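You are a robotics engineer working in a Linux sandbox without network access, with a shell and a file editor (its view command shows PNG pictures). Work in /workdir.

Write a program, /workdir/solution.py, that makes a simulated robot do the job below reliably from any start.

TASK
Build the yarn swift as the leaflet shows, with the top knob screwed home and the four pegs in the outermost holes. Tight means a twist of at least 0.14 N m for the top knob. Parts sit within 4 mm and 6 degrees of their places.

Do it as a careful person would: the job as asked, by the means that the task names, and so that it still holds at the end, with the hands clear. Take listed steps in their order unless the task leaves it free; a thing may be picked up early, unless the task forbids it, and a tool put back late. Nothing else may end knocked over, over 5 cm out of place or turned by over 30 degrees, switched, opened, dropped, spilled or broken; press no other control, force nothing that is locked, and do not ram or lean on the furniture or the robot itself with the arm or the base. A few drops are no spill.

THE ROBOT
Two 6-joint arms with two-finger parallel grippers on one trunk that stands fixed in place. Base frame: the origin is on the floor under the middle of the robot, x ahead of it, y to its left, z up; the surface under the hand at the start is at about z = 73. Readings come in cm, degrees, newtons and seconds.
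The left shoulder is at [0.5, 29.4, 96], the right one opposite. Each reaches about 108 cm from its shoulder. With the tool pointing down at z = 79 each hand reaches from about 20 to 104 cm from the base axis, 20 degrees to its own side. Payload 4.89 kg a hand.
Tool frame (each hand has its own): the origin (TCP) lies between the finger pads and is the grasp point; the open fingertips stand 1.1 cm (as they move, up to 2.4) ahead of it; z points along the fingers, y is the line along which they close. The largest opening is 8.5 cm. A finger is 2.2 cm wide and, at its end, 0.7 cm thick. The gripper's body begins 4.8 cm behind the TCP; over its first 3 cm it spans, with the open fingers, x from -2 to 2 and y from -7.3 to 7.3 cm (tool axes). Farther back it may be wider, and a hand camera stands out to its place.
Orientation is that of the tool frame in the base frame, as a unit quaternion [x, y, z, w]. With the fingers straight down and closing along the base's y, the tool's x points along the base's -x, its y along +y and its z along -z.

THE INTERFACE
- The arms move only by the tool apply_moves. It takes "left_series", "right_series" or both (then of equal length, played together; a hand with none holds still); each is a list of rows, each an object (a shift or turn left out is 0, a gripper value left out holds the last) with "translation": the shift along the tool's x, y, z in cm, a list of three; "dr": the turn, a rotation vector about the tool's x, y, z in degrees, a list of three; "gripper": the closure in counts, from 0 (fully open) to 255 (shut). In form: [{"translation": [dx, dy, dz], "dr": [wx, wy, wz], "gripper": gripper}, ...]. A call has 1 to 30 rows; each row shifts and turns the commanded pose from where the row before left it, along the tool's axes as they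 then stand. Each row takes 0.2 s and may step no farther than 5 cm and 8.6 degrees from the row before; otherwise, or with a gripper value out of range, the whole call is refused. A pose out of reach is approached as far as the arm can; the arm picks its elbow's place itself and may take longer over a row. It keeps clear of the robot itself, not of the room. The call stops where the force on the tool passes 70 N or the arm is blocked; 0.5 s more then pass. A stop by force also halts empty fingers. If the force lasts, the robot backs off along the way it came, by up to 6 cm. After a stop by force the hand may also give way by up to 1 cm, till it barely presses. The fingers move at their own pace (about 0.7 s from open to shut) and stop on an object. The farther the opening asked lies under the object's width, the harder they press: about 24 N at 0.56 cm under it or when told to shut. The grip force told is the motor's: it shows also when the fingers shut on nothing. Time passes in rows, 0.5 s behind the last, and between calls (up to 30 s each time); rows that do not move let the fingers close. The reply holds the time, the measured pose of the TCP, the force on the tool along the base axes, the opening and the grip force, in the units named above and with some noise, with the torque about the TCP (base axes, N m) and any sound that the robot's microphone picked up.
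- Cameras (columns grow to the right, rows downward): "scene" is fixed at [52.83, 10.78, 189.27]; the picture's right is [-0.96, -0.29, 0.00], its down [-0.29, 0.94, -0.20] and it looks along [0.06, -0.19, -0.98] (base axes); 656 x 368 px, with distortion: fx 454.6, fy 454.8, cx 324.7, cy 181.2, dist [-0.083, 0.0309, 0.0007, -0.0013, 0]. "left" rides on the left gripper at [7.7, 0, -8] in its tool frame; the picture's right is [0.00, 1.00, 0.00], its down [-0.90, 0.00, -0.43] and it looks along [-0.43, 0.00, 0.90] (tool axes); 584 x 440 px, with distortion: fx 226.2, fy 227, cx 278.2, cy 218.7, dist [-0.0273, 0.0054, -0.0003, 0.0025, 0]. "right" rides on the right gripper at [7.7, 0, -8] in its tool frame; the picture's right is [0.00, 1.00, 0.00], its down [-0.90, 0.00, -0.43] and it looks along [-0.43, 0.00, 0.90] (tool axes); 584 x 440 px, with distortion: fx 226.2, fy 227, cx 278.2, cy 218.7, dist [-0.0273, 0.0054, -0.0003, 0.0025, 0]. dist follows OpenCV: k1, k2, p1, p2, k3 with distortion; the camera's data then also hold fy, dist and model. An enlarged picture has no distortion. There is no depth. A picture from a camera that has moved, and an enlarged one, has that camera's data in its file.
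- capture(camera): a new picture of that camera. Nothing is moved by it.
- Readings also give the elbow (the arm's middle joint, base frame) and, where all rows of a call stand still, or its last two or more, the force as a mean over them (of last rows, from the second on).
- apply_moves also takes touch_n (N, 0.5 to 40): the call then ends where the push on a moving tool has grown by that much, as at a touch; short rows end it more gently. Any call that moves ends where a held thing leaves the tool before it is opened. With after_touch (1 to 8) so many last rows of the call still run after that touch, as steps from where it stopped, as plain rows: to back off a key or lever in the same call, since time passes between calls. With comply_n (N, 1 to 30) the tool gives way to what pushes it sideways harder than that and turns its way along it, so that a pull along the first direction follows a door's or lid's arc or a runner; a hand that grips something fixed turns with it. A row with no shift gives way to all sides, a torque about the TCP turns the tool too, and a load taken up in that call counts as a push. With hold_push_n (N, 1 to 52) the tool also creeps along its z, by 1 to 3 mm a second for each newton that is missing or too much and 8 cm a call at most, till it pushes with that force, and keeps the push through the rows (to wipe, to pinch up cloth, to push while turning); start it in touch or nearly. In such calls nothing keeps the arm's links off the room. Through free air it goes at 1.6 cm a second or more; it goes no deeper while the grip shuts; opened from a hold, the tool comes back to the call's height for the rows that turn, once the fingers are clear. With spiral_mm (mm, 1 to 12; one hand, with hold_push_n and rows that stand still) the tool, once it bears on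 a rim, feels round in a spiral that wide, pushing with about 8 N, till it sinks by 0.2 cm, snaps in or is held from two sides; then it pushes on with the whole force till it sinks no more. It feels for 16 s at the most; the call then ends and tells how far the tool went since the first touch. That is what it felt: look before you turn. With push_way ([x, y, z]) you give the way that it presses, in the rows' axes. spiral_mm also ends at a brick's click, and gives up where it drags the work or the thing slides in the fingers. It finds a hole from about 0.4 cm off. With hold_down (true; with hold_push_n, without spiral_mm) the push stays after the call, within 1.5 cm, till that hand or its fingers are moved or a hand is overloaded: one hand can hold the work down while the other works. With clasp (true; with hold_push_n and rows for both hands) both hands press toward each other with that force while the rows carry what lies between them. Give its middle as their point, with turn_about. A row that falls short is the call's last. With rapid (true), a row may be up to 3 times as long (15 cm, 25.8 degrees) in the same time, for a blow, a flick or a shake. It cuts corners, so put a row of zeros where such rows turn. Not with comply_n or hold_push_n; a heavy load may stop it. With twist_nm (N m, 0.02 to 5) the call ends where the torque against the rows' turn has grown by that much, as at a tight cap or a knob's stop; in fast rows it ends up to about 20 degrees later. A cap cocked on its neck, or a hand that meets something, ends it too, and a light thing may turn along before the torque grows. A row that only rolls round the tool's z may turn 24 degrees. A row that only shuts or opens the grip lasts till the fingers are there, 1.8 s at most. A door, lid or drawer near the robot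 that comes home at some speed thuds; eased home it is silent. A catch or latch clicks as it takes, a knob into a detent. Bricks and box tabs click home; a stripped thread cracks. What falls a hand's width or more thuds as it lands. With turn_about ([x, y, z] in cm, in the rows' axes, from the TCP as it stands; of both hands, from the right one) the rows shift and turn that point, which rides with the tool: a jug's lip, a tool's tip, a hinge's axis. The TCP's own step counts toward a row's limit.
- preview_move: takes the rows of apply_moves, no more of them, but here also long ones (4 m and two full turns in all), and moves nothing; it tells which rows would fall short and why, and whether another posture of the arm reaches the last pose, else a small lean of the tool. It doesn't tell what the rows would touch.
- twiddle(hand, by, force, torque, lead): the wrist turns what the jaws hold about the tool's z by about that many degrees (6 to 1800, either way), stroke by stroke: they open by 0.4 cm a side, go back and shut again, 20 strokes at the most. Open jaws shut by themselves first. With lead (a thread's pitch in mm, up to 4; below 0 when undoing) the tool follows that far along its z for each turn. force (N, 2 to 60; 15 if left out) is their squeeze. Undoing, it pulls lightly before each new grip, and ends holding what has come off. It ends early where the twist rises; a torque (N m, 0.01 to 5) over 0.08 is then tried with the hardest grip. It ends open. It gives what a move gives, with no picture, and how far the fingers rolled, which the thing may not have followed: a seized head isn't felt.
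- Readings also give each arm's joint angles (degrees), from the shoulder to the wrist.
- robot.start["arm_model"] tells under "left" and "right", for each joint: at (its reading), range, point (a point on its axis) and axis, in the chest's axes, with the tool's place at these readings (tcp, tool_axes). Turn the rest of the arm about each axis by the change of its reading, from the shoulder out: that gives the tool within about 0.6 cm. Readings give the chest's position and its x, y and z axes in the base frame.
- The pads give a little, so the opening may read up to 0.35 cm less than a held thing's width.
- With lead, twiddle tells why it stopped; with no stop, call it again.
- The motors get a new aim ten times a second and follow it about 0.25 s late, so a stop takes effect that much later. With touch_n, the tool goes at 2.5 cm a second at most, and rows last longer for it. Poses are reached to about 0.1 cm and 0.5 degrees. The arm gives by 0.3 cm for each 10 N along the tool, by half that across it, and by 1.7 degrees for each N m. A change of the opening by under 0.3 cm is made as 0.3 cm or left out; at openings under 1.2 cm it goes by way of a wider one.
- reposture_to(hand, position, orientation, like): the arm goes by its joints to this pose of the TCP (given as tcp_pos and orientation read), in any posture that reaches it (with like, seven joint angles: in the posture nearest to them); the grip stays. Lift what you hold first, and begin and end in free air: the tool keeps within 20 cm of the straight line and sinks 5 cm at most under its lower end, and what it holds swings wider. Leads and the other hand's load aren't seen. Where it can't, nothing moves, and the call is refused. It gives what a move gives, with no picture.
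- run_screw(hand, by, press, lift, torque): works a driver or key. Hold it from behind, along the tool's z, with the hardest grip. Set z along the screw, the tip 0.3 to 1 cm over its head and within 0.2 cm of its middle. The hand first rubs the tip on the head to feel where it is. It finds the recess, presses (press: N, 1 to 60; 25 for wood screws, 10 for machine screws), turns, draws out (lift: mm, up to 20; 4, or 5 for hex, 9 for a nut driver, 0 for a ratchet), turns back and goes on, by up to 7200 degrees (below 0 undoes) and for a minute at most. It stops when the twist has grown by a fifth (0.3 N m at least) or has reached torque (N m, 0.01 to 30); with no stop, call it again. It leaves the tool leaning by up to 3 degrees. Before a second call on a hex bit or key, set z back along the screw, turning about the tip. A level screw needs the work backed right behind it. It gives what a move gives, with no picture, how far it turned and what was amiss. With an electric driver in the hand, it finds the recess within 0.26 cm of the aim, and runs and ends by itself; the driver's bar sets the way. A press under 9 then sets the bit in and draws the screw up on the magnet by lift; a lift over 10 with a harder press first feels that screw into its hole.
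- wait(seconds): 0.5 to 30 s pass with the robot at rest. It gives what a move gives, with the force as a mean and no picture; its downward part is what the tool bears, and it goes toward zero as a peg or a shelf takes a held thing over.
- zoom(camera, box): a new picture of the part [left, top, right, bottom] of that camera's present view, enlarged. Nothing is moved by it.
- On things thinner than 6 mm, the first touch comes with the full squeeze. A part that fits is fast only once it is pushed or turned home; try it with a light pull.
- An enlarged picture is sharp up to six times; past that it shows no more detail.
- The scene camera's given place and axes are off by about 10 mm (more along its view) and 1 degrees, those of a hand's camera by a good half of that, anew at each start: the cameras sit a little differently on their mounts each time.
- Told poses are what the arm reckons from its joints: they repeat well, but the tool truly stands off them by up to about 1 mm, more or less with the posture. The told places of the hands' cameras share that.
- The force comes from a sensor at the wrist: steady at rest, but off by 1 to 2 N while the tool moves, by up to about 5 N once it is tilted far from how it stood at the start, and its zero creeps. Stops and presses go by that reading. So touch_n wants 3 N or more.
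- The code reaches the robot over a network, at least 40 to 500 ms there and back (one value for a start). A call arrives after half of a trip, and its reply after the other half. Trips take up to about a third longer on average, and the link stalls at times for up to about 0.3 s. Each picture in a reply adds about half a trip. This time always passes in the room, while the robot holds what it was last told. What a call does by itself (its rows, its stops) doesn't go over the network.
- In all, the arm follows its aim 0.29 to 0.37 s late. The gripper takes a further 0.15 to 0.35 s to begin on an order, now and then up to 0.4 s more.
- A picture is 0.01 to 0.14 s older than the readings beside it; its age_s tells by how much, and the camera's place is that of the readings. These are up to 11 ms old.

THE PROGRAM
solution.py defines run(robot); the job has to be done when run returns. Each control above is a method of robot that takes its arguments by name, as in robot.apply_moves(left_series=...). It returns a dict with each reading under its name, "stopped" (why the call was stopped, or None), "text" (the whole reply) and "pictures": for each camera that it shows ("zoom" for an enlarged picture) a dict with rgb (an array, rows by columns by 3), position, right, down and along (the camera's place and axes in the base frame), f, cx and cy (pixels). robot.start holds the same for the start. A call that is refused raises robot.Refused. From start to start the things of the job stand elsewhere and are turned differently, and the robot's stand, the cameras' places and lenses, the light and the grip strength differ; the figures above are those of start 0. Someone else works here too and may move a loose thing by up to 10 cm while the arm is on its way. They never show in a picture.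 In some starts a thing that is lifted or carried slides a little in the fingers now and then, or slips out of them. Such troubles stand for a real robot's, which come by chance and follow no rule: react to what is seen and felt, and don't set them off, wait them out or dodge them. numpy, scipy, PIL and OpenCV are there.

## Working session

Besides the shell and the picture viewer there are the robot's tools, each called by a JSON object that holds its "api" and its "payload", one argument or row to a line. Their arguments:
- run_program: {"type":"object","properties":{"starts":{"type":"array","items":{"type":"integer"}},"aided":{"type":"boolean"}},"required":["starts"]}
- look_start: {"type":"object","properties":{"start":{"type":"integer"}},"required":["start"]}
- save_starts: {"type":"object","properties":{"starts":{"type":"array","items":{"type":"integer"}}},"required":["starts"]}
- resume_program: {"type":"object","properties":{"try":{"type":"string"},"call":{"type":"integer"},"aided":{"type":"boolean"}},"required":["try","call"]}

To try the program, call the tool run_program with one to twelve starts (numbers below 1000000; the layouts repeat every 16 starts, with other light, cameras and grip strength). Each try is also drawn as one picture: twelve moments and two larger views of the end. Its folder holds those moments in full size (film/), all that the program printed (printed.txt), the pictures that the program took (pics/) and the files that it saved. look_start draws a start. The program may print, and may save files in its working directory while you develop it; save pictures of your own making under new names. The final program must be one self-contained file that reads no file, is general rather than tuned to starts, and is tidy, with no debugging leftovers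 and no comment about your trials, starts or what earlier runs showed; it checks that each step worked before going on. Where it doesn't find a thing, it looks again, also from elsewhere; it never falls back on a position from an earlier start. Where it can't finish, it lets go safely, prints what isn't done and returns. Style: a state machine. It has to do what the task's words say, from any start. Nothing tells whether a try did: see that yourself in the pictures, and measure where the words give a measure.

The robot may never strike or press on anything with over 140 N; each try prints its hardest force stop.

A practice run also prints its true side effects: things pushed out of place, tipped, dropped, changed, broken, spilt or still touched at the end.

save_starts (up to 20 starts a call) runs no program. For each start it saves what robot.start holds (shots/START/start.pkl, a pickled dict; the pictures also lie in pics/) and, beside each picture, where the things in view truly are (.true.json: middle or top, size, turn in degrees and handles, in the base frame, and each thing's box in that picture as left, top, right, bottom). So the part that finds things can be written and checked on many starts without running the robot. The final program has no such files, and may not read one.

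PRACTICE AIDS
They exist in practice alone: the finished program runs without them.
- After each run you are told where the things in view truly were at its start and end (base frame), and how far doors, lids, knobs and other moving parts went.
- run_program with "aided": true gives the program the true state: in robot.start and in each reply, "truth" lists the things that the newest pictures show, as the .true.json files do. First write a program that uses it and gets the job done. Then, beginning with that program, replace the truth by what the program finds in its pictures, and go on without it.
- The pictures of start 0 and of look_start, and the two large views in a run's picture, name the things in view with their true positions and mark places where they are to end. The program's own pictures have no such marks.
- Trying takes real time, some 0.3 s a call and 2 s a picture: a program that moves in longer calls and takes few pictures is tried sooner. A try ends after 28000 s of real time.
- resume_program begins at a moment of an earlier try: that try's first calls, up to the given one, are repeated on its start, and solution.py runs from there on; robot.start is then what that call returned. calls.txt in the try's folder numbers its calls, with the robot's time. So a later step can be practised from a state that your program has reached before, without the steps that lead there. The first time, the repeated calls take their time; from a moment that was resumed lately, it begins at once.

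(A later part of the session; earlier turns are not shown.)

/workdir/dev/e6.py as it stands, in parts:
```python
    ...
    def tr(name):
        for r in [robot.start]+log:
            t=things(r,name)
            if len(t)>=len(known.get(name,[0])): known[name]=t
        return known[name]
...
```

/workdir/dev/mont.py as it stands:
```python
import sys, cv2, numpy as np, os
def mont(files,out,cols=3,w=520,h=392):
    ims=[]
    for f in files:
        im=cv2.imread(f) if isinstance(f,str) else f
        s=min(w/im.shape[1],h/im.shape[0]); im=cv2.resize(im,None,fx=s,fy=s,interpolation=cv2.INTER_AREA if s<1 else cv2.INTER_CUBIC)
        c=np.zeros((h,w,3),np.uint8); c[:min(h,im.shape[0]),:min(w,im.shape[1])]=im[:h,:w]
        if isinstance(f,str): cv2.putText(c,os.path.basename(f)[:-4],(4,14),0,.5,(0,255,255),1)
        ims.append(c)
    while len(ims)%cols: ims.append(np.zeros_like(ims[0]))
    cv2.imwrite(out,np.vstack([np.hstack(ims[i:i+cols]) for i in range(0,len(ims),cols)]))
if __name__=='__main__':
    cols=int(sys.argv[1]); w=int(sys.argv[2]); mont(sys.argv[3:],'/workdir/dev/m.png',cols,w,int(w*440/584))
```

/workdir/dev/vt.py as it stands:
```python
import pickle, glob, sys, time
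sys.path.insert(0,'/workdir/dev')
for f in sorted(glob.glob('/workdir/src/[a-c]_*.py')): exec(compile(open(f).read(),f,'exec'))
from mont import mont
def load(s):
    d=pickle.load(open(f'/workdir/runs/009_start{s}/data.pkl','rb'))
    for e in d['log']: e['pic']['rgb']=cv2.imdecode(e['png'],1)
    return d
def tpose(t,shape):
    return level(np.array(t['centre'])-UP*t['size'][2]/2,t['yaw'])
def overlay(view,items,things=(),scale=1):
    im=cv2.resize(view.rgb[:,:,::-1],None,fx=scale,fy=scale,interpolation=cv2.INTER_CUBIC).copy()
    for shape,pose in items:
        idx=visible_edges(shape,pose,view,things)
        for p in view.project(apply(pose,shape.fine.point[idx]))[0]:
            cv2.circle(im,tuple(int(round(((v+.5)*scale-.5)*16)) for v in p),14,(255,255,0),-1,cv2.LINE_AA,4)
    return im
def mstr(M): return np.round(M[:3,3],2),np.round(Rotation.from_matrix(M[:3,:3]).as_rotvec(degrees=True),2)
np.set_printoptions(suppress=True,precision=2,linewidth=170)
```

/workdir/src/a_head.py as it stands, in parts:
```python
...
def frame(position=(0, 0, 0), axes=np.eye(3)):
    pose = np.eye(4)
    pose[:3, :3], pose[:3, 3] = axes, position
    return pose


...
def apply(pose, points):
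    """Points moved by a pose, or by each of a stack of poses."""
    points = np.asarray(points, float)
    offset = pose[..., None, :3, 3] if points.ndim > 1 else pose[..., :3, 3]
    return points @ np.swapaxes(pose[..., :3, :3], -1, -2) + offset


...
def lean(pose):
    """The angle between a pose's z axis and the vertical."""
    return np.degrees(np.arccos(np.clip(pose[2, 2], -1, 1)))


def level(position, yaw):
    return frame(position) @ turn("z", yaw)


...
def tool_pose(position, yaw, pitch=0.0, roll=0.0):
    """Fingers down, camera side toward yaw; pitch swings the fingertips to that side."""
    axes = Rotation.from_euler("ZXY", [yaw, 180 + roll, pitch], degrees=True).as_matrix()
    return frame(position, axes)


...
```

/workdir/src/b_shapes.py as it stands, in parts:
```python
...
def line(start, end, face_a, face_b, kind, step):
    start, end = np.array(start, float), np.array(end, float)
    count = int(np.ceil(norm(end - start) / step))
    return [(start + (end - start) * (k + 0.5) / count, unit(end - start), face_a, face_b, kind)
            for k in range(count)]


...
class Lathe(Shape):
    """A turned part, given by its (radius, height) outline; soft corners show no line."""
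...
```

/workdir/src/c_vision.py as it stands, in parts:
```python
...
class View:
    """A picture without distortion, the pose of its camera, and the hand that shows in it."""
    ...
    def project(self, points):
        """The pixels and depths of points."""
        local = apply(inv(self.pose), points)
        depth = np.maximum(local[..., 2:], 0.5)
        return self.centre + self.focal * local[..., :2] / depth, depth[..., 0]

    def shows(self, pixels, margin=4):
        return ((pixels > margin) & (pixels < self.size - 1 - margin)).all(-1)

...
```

View /workdir/dev/m.png

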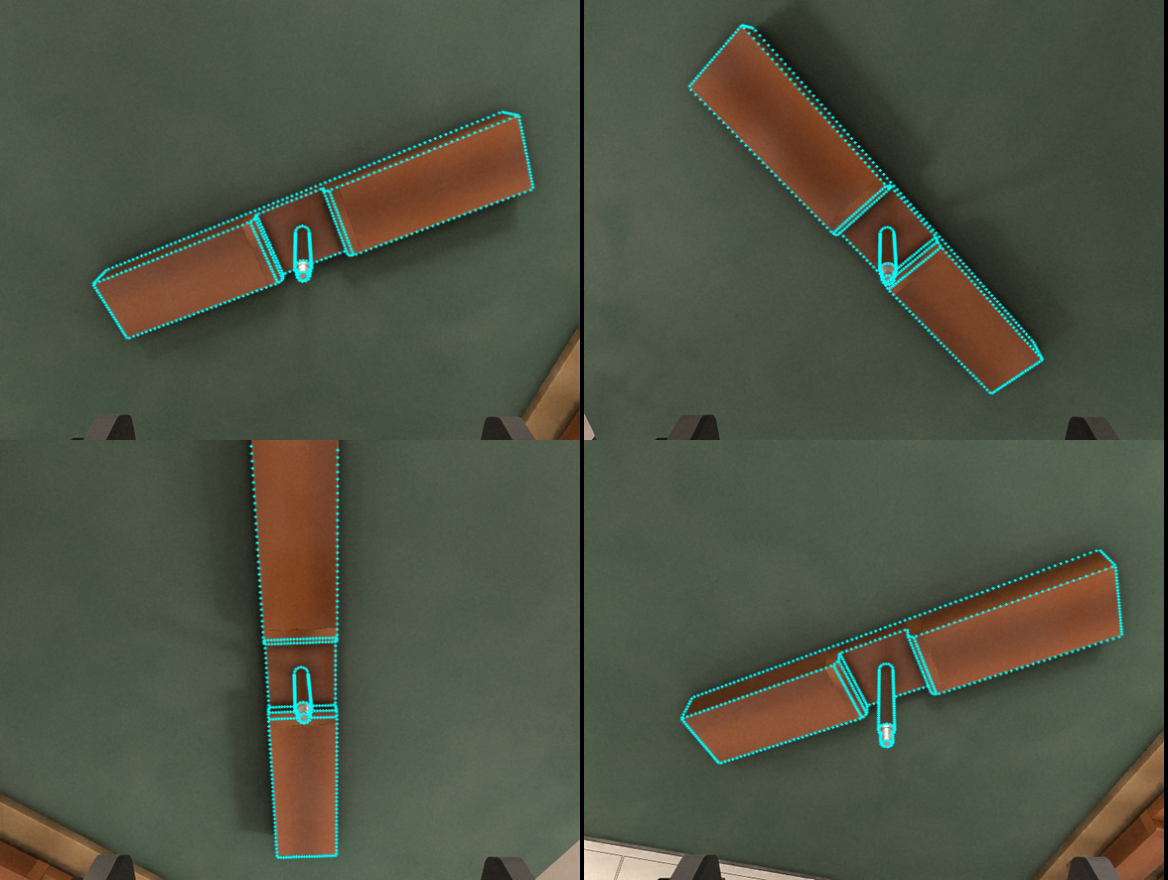

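```bash
cd /workdir && cat >> dev/vt.py << 'EOF'
import json
def rpic(run,n):
    f=glob.glob(f'/workdir/runs/{run}/pics/{n:03d}_*.png')[0]; p=json.load(open(f[:-3]+'json')); p['rgb']=cv2.imread(f)[:,:,::-1]; return p
NOM=frame((7.7,0,-8),np.array([[0,1,0],[-.9022,0,-.4313],[-.4313,0,.9022]]).T)
try: M=pickle.load(open('/workdir/dev/mounts.pkl','rb'))
except: pass
EOF
cat > dev/t2.py << 'EOF'
exec(open('/workdir/dev/vt.py').read())
ML,MR=M[0,'left'],M[0,'right']
ims=[]
def go(shape,T,vs,spread=FREE,show=None,reach=.3):
    for re in (reach,.12): r=fit(shape,T,vs,spread=spread,reach=re); T=r.pose
    print(round(r.quality,2),T[:3,3],round(lean(T),1))
    for v in (show or vs): ims.append(overlay(v,[(shape,T)]))
go(FOOT,level((74.1,-.8,73),-100),[View(rpic('003_start0',k),ML) for k in (3,)],FLAT)
go(SPACER,level((43.7,-30.2,73.8),0),[View(rpic('003_start0',k),MR) for k in (10,)],FLAT)
go(WASHER,level((40.7,-25.9,74.7),0),[View(rpic('003_start0',k),MR) for k in (11,)],FLAT)
go(KNOB,level((51.2,-40.5,73.8),0),[View(rpic('003_start0',k),MR) for k in (13,17)],FLAT)
go(KNOB,level((50,-12,98-1.45),0),[View(rpic('004_start0',k),ML) for k in (59,)],(1,.05,1,1,1,1))
v=[View(rpic('004_start0',k),ML) for k in (37,38)]
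go(PEG,level((50,-12,98-5.75),0),v,(1,.05,1,1,1,1),show=v[1:])
v=[View(rpic('003_start0',k),MR) for k in (14,)]
go(PEG,level((38.1,-31,74),0),v,FLAT)
v=[View(rpic('006_start0',k),ML) for k in (93,101)]
go(LOWER_ARM,level((94.2,11.3,83.55),-48),v[1:],FLAT)
mont(ims,'/workdir/dev/m.png',3,520,392)
EOF
python3 dev/t2.py
```

```text
0.64 [74.34 -0.73 72.62] 0.1
0.81 [ 43.7  -30.13  73.66] 0.0
0.77 [ 40.77 -25.76  74.91] 0.0
0.27 [ 51.15 -40.43  73.7 ] 0.0
0.38 [ 50.24 -12.09  96.73] 3.3
0.68 [ 49.93 -12.19  92.31] 1.8
0.67 [ 38.08 -30.74  74.18] 0.2
0.7 [94.21 11.33 83.53] 0.0
```

View /workdir/dev/m.png

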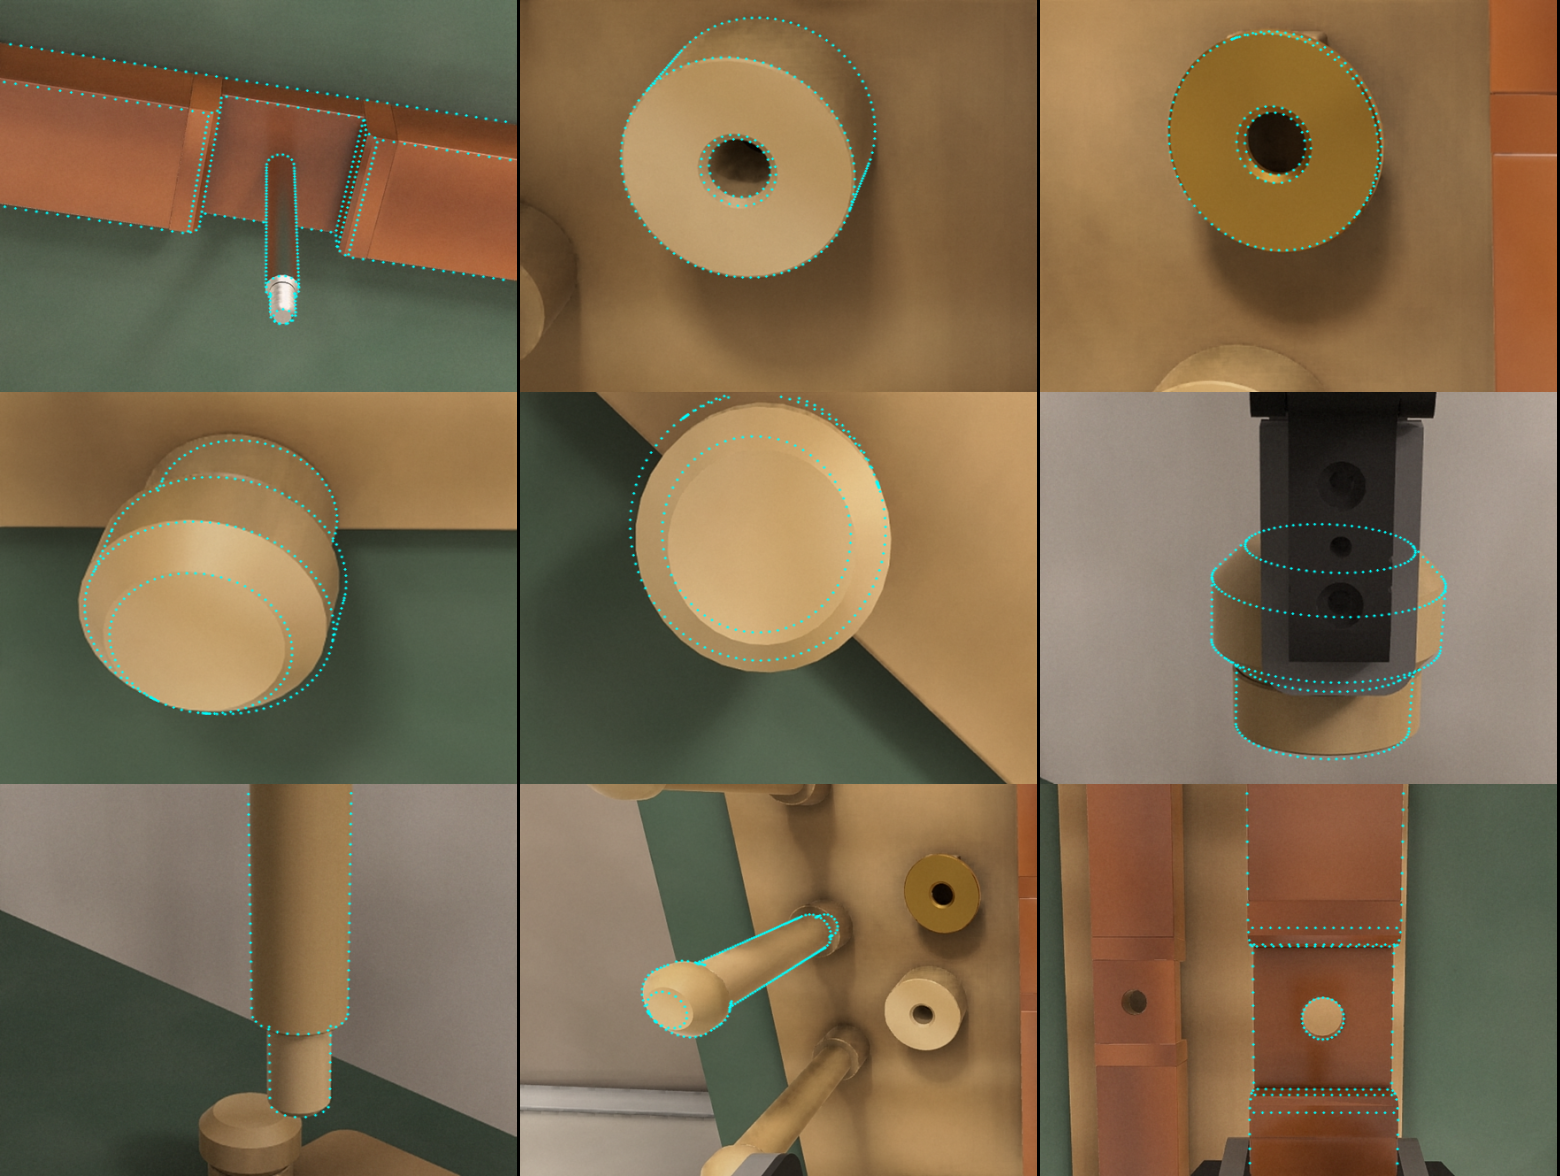

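```bash
cd /workdir && cat > dev/t3.py << 'EOF'
exec(open('/workdir/dev/vt.py').read())
D={s:load(s) for s in (0,1,2,3,4,5,6,12,14,15)}
def cases(name,idx=0,tag=None):
    out=[]
    for s,d in D.items():
        es=[e for e in d['log'] if e['tag']==(tag or name) and (s,e['side']) in M][2*idx:2*idx+2]
        if len(es)<2: continue
        t=[t for t in es[0]['truth'] if t['name']==name]
        if len(t)<=idx or t[idx]['tilt'] not in (0,180): continue
        out.append([tpose(t[idx],None),[View(e['pic'],M[s,e['side']]) for e in es],(1,1,1,.3,.3,5)])
    return out
def opt(make,p,cs,steps=(.06,.03,.015),fixed=()):
    p=dict(p)
    def score(p,update=False):
        sh=make(**p); q=0
        for c in cs:
            r=fit(sh,c[0],c[1],spread=c[2],reach=.25 if update else .08); q+=r.quality
            if update: c[0]=r.pose
        return q/len(cs)
    for st in steps:
        score(p,True); best=score(p)
        for k in p:
            for sg in (1,-1):
                moved=False
                while True:
                    q=dict(p); q[k]+=sg*st; v=score(q)
                    if v>best+1e-4: best,p,moved=v,q,True
                    else: break
                if moved: break
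        print(round(best,3),{k:round(v,3) for k,v in p.items()},flush=True)
which=sys.argv[1]
if which=='a':
    cs=cases('top knob')[:5]+[[level((50.24,-12.09,96.7),0),[View(rpic('004_start0',59),M[0,'left'])],(1,.05,1,2,2,1)]]
    opt(lambda a,b,c,d,e,f,h:Lathe('',[(0,0),(a,0),(a,b),(f,c),(f,d),(e,h),(0,h)]),dict(a=1.5,b=1.05,c=1.4,d=2.4,e=1.3,f=1.8,h=2.9),cs)
    opt(lambda r,h,b,c:Lathe('',[(b,0),(r,0),(r,h),(c,h),(b,h-(c-b))]),dict(r=1.7,h=2.2,b=.45,c=.55),cases('spacer')[:5],(.03,.015))
    opt(lambda r,h,b,c:Lathe('',[(b,0),(r,0),(r,h),(c,h),(b,h-(c-b))]),dict(r=1.53,h=.4,b=.45,c=.55),cases('brass washer')[:5],(.03,.015))
else:
    cs=cases('yarn peg')[:4]+[[level((49.93,-12.19,92.3),0),[View(rpic('004_start0',k),M[0,'left']) for k in (37,38)],(1,.05,1,2,2,1)]]
    opt(lambda t,tl,r,r2,z1,z2,z3,R,rt:Lathe('',[(0,0),(t,0),(t,tl),(r,tl+.01),(r2,z1),(R,z2),(R,z3),(rt,11.5),(0,11.5)],soft=(4,5,6),step=.2),dict(t=.48,tl=1.5,r=.75,r2=.75,z1=9.7,z2=10.3,z3=10.9,R=1.0,rt=.5),cs,(.1,.04,.015))
    def mk(play,bev,h0,h1,x1,x2,x3):
        global NOTCH_PLAY,NOTCH_BEVEL
        NOTCH_PLAY,NOTCH_BEVEL=play,bev
        b=Bar('',(42,3,1.8),1,[(0,h0)]+[(s*x,h1) for s in (-1,1) for x in (x1,x2,x3)]); b.fine; return b
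    cs=cases('swift arm')[:4]+[[level((94.21,11.33,83.53),-48),[View(rpic('006_start0',101),M[0,'left'])],FLAT]]
    opt(mk,dict(play=.04,bev=.2,h0=.45,h1=.52,x1=12.5,x2=16,x3=19.5),cs,(.03,.015))
EOF
(OMP_NUM_THREADS=1 python3 dev/t3.py a > dev/o_a.txt 2>&1 &  OMP_NUM_THREADS=1 python3 dev/t3.py b > dev/o_b.txt 2>&1; wait); cat dev/o_a.txt dev/o_b.txt
```

```text
0.772 {'a': 1.5, 'b': 0.99, 'c': 1.4, 'd': 2.4, 'e': 1.3, 'f': 1.8, 'h': 2.9}
0.774 {'a': 1.5, 'b': 0.96, 'c': 1.4, 'd': 2.4, 'e': 1.3, 'f': 1.8, 'h': 2.9}
0.774 {'a': 1.5, 'b': 0.96, 'c': 1.4, 'd': 2.4, 'e': 1.3, 'f': 1.8, 'h': 2.9}
0.794 {'r': 1.7, 'h': 2.17, 'b': 0.45, 'c': 0.58}
0.797 {'r': 1.7, 'h': 2.17, 'b': 0.45, 'c': 0.565}
0.781 {'r': 1.56, 'h': 0.43, 'b': 0.42, 'c': 0.55}
0.79 {'r': 1.575, 'h': 0.37, 'b': 0.42, 'c': 0.55}
0.7 {'t': 0.48, 'tl': 1.5, 'r': 0.75, 'r2': 0.75, 'z1': 9.8, 'z2': 10.3, 'z3': 10.8, 'R': 1.0, 'rt': 0.6}
0.709 {'t': 0.52, 'tl': 1.5, 'r': 0.75, 'r2': 0.75, 'z1': 9.8, 'z2': 10.34, 'z3': 10.92, 'R': 1.0, 'rt': 0.6}
0.711 {'t': 0.505, 'tl': 1.515, 'r': 0.75, 'r2': 0.75, 'z1': 9.8, 'z2': 10.34, 'z3': 10.905, 'R': 1.0, 'rt': 0.6}
0.731 {'play': 0.01, 'bev': 0.17, 'h0': 0.45, 'h1': 0.43, 'x1': 12.53, 'x2': 16.03, 'x3': 19.56}
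0.743 {'play': 0.04, 'bev': 0.155, 'h0': 0.45, 'h1': 0.445, 'x1': 12.545, 'x2': 16.03, 'x3': 19.56}
```

```bash
cd /workdir && cat > dev/t4.py << 'EOF'
exec(open('/workdir/dev/vt.py').read())
ims=[]
for n,yaw,ax in ((6,90,1),(13,90,1),(24,180,0)):
    v=View(rpic('004_start0',n),M[0,'left']); T=tool_pose((50,-12,98),yaw)
    s=24; a=np.arange(-12*s,12*s)/s; z=np.arange(-16*s,4*s)/s
    P=np.zeros((len(z),len(a),3)); P[...,ax]=a; P[...,2]=z[:,None]
    if ax==1: P[...,0]=1.1
    px=v.project(apply(T,P))[0].astype(np.float32)
    im=cv2.remap((255*(v.rgb/255.)**.6).astype(np.uint8)[:,:,::-1].copy(),px,None,cv2.INTER_LINEAR)
    for k in range(-12,12,2): cv2.line(im,((k+12)*s,0),((k+12)*s,999),(0,255,255) if k else (0,0,255),1); cv2.putText(im,str(k),((k+12)*s+2,12),0,.4,(0,255,255))
    for k in range(-16,4,2): cv2.line(im,(0,(k+16)*s),(999,(k+16)*s),(0,255,255) if k else (0,0,255),1); cv2.putText(im,str(k),(2,(k+16)*s+12),0,.4,(0,255,255))
    ims.append(im)
cv2.imwrite('/workdir/dev/m.png',np.hstack(ims))
EOF
python3 dev/t4.py
```

```text
(no output)
```

View /workdir/dev/m.png

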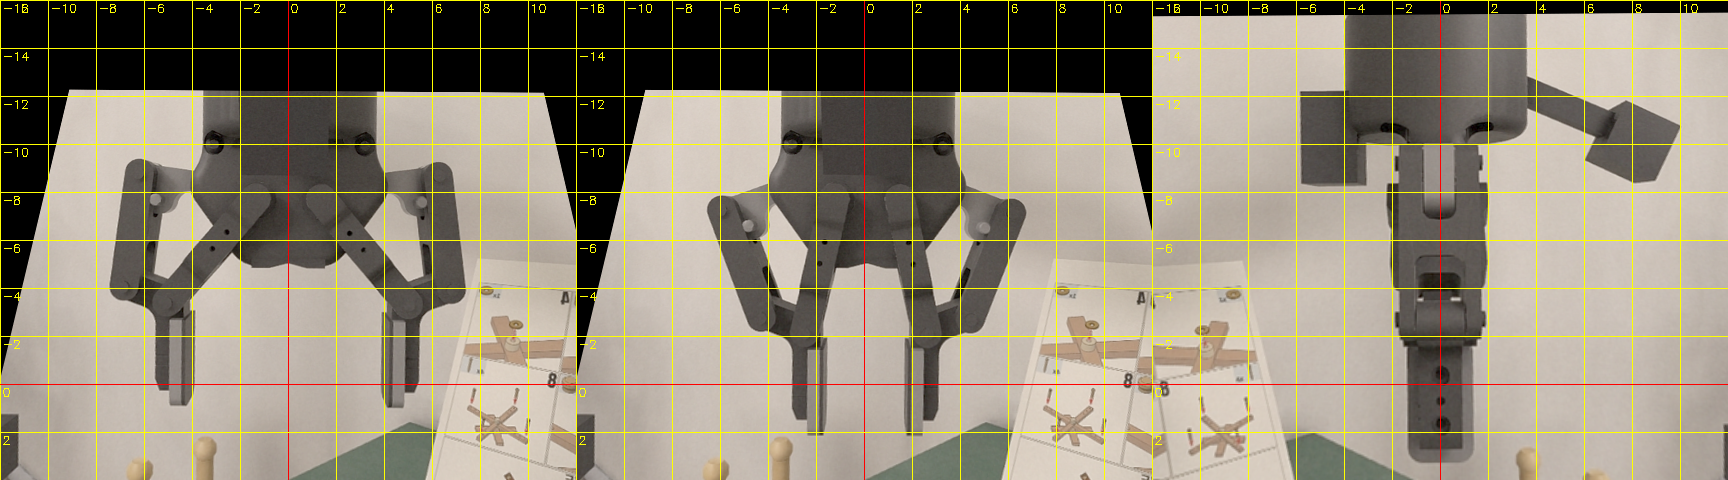

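```bash
cd /workdir && cat > dev/t5.py << 'EOF'
exec(open('/workdir/dev/vt.py').read())
res={}
for s in (0,1,2,3,4,5,6,8,12,13,14,15):
    d=load(s); tr={}
    for e in d['log']:
        for t in e['truth']:
            tr.setdefault(t['name']+str(t['size'][0]>15 if t['name']=='parts board' else ''),t)
    for e in d['log']:
        if e['tag'] not in('scene','board','cal','brass washer','top knob','spacer'): continue
        v=View(e['pic'],M.get((s,e['side']),np.eye(4)))
        def add(k,P):
            px=v.project(np.array(P,float))[0]
            if v.shows(px):
                c=v.tones[int(px[1]),int(px[0])]; res.setdefault(k,[]).append([c[0]-c[1],c[1]-c[2],c[1]])
        F=tpose(tr['swift foot'],0)
        if e['tag']=='cal':
            for x in (-8,8): add('red',apply(F,(x,0,2.2))); add('green',apply(F,(x,4,0))); add('green',apply(F,(x,-4,0)))
        if e['tag']=='scene':
            g=v.tones.reshape(-1,3); g=g[g[:,0]-g[:,1]<-.12]; c=np.median(g,0); res.setdefault('scenegreen',[]).append([c[0]-c[1],c[1]-c[2],c[1]])
            if 'leaflet' in tr and s not in (2,10): add('paper',apply(tpose(tr['leaflet'],0),(0,-7.5,4)))
        if e['tag'] in('board','brass washer'):
            add('brass',apply(tpose(tr['brass washer'],0),(1,0,.4)))
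        if e['tag']=='board':
            add('red',apply(tpose(tr['cross foot'],0),(6,0,2.2)))
            for y in (-6,6): add('board',apply(tpose(tr['parts boardTrue'],0),(0,y,.8)))
        if e['tag']=='top knob': add('pale',apply(tpose(tr['top knob'],0),(0,0,2.9)))
        if e['tag']=='spacer': add('pale',apply(tpose(tr['spacer'],0),(1,0,2.2)))
for k,a in res.items():
    a=np.array(a); print(k,len(a),'r-g',np.percentile(a[:,0],[0,5,50,95,100]),'g-b',np.percentile(a[:,1],[0,5,50,95,100]),'g',np.percentile(a[:,2],[0,50,100]))
ims=[]
for s in (0,1,2,3,4,5,6,8,12,13,14,15):
    ims.append(load(s)['log'][0]['pic']['rgb'][:,:,::-1])
mont(ims,'/workdir/dev/m.png',3,500,285)
EOF
python3 dev/t5.py
```

```text
scenegreen 12 r-g [-0.25 -0.24 -0.19 -0.14 -0.14] g-b [0.07 0.09 0.17 0.22 0.23] g [4.32 4.44 4.76]
paper 11 r-g [-0.02 -0.02  0.03  0.07  0.08] g-b [0.01 0.03 0.11 0.16 0.16] g [4.94 5.23 5.38]
red 220 r-g [0.17 0.3  0.41 0.49 0.53] g-b [0.08 0.19 0.32 0.45 0.54] g [4.06 4.43 4.91]
green 392 r-g [-0.31 -0.23 -0.15 -0.09 -0.07] g-b [0.06 0.09 0.16 0.21 0.23] g [3.98 4.43 4.91]
brass 48 r-g [0.14 0.17 0.24 0.29 0.37] g-b [0.37 0.63 0.74 0.81 0.82] g [3.29 4.6  5.  ]
board 48 r-g [0.08 0.12 0.2  0.25 0.25] g-b [0.25 0.28 0.35 0.41 0.42] g [4.27 4.7  4.92]
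pale 48 r-g [-0.15  0.07  0.15  0.21  0.21] g-b [0.16 0.25 0.33 0.4  0.41] g [4.49 4.88 5.16]
```

View /workdir/dev/m.png

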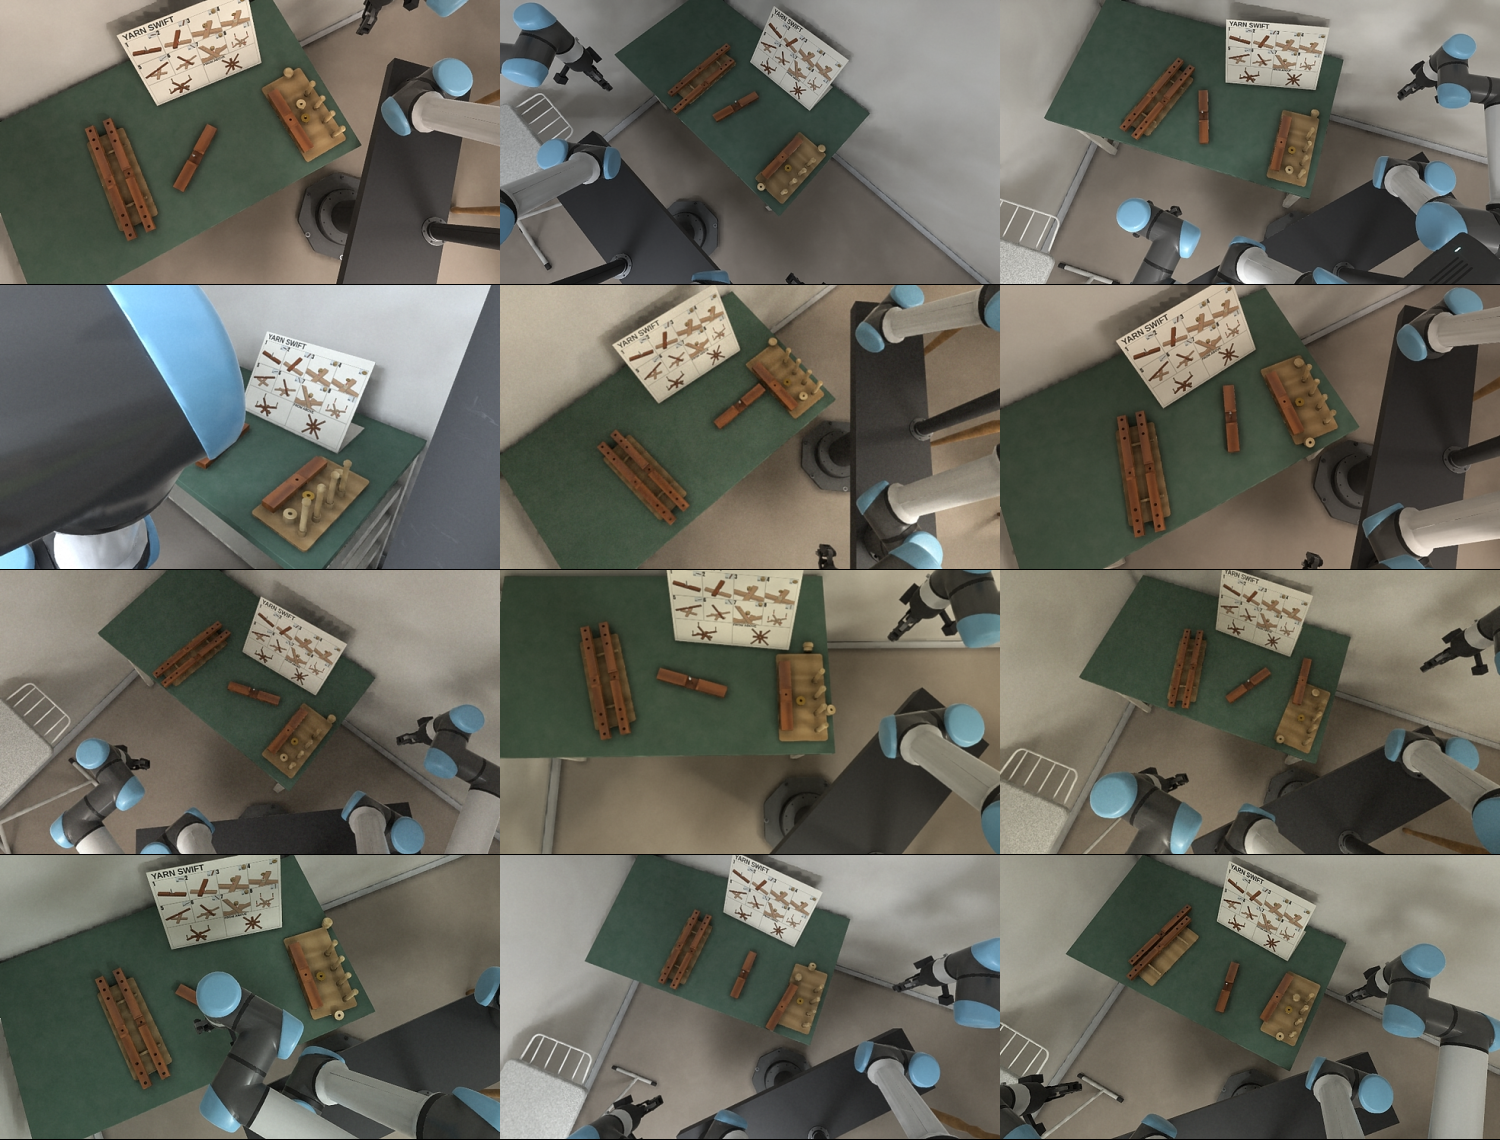

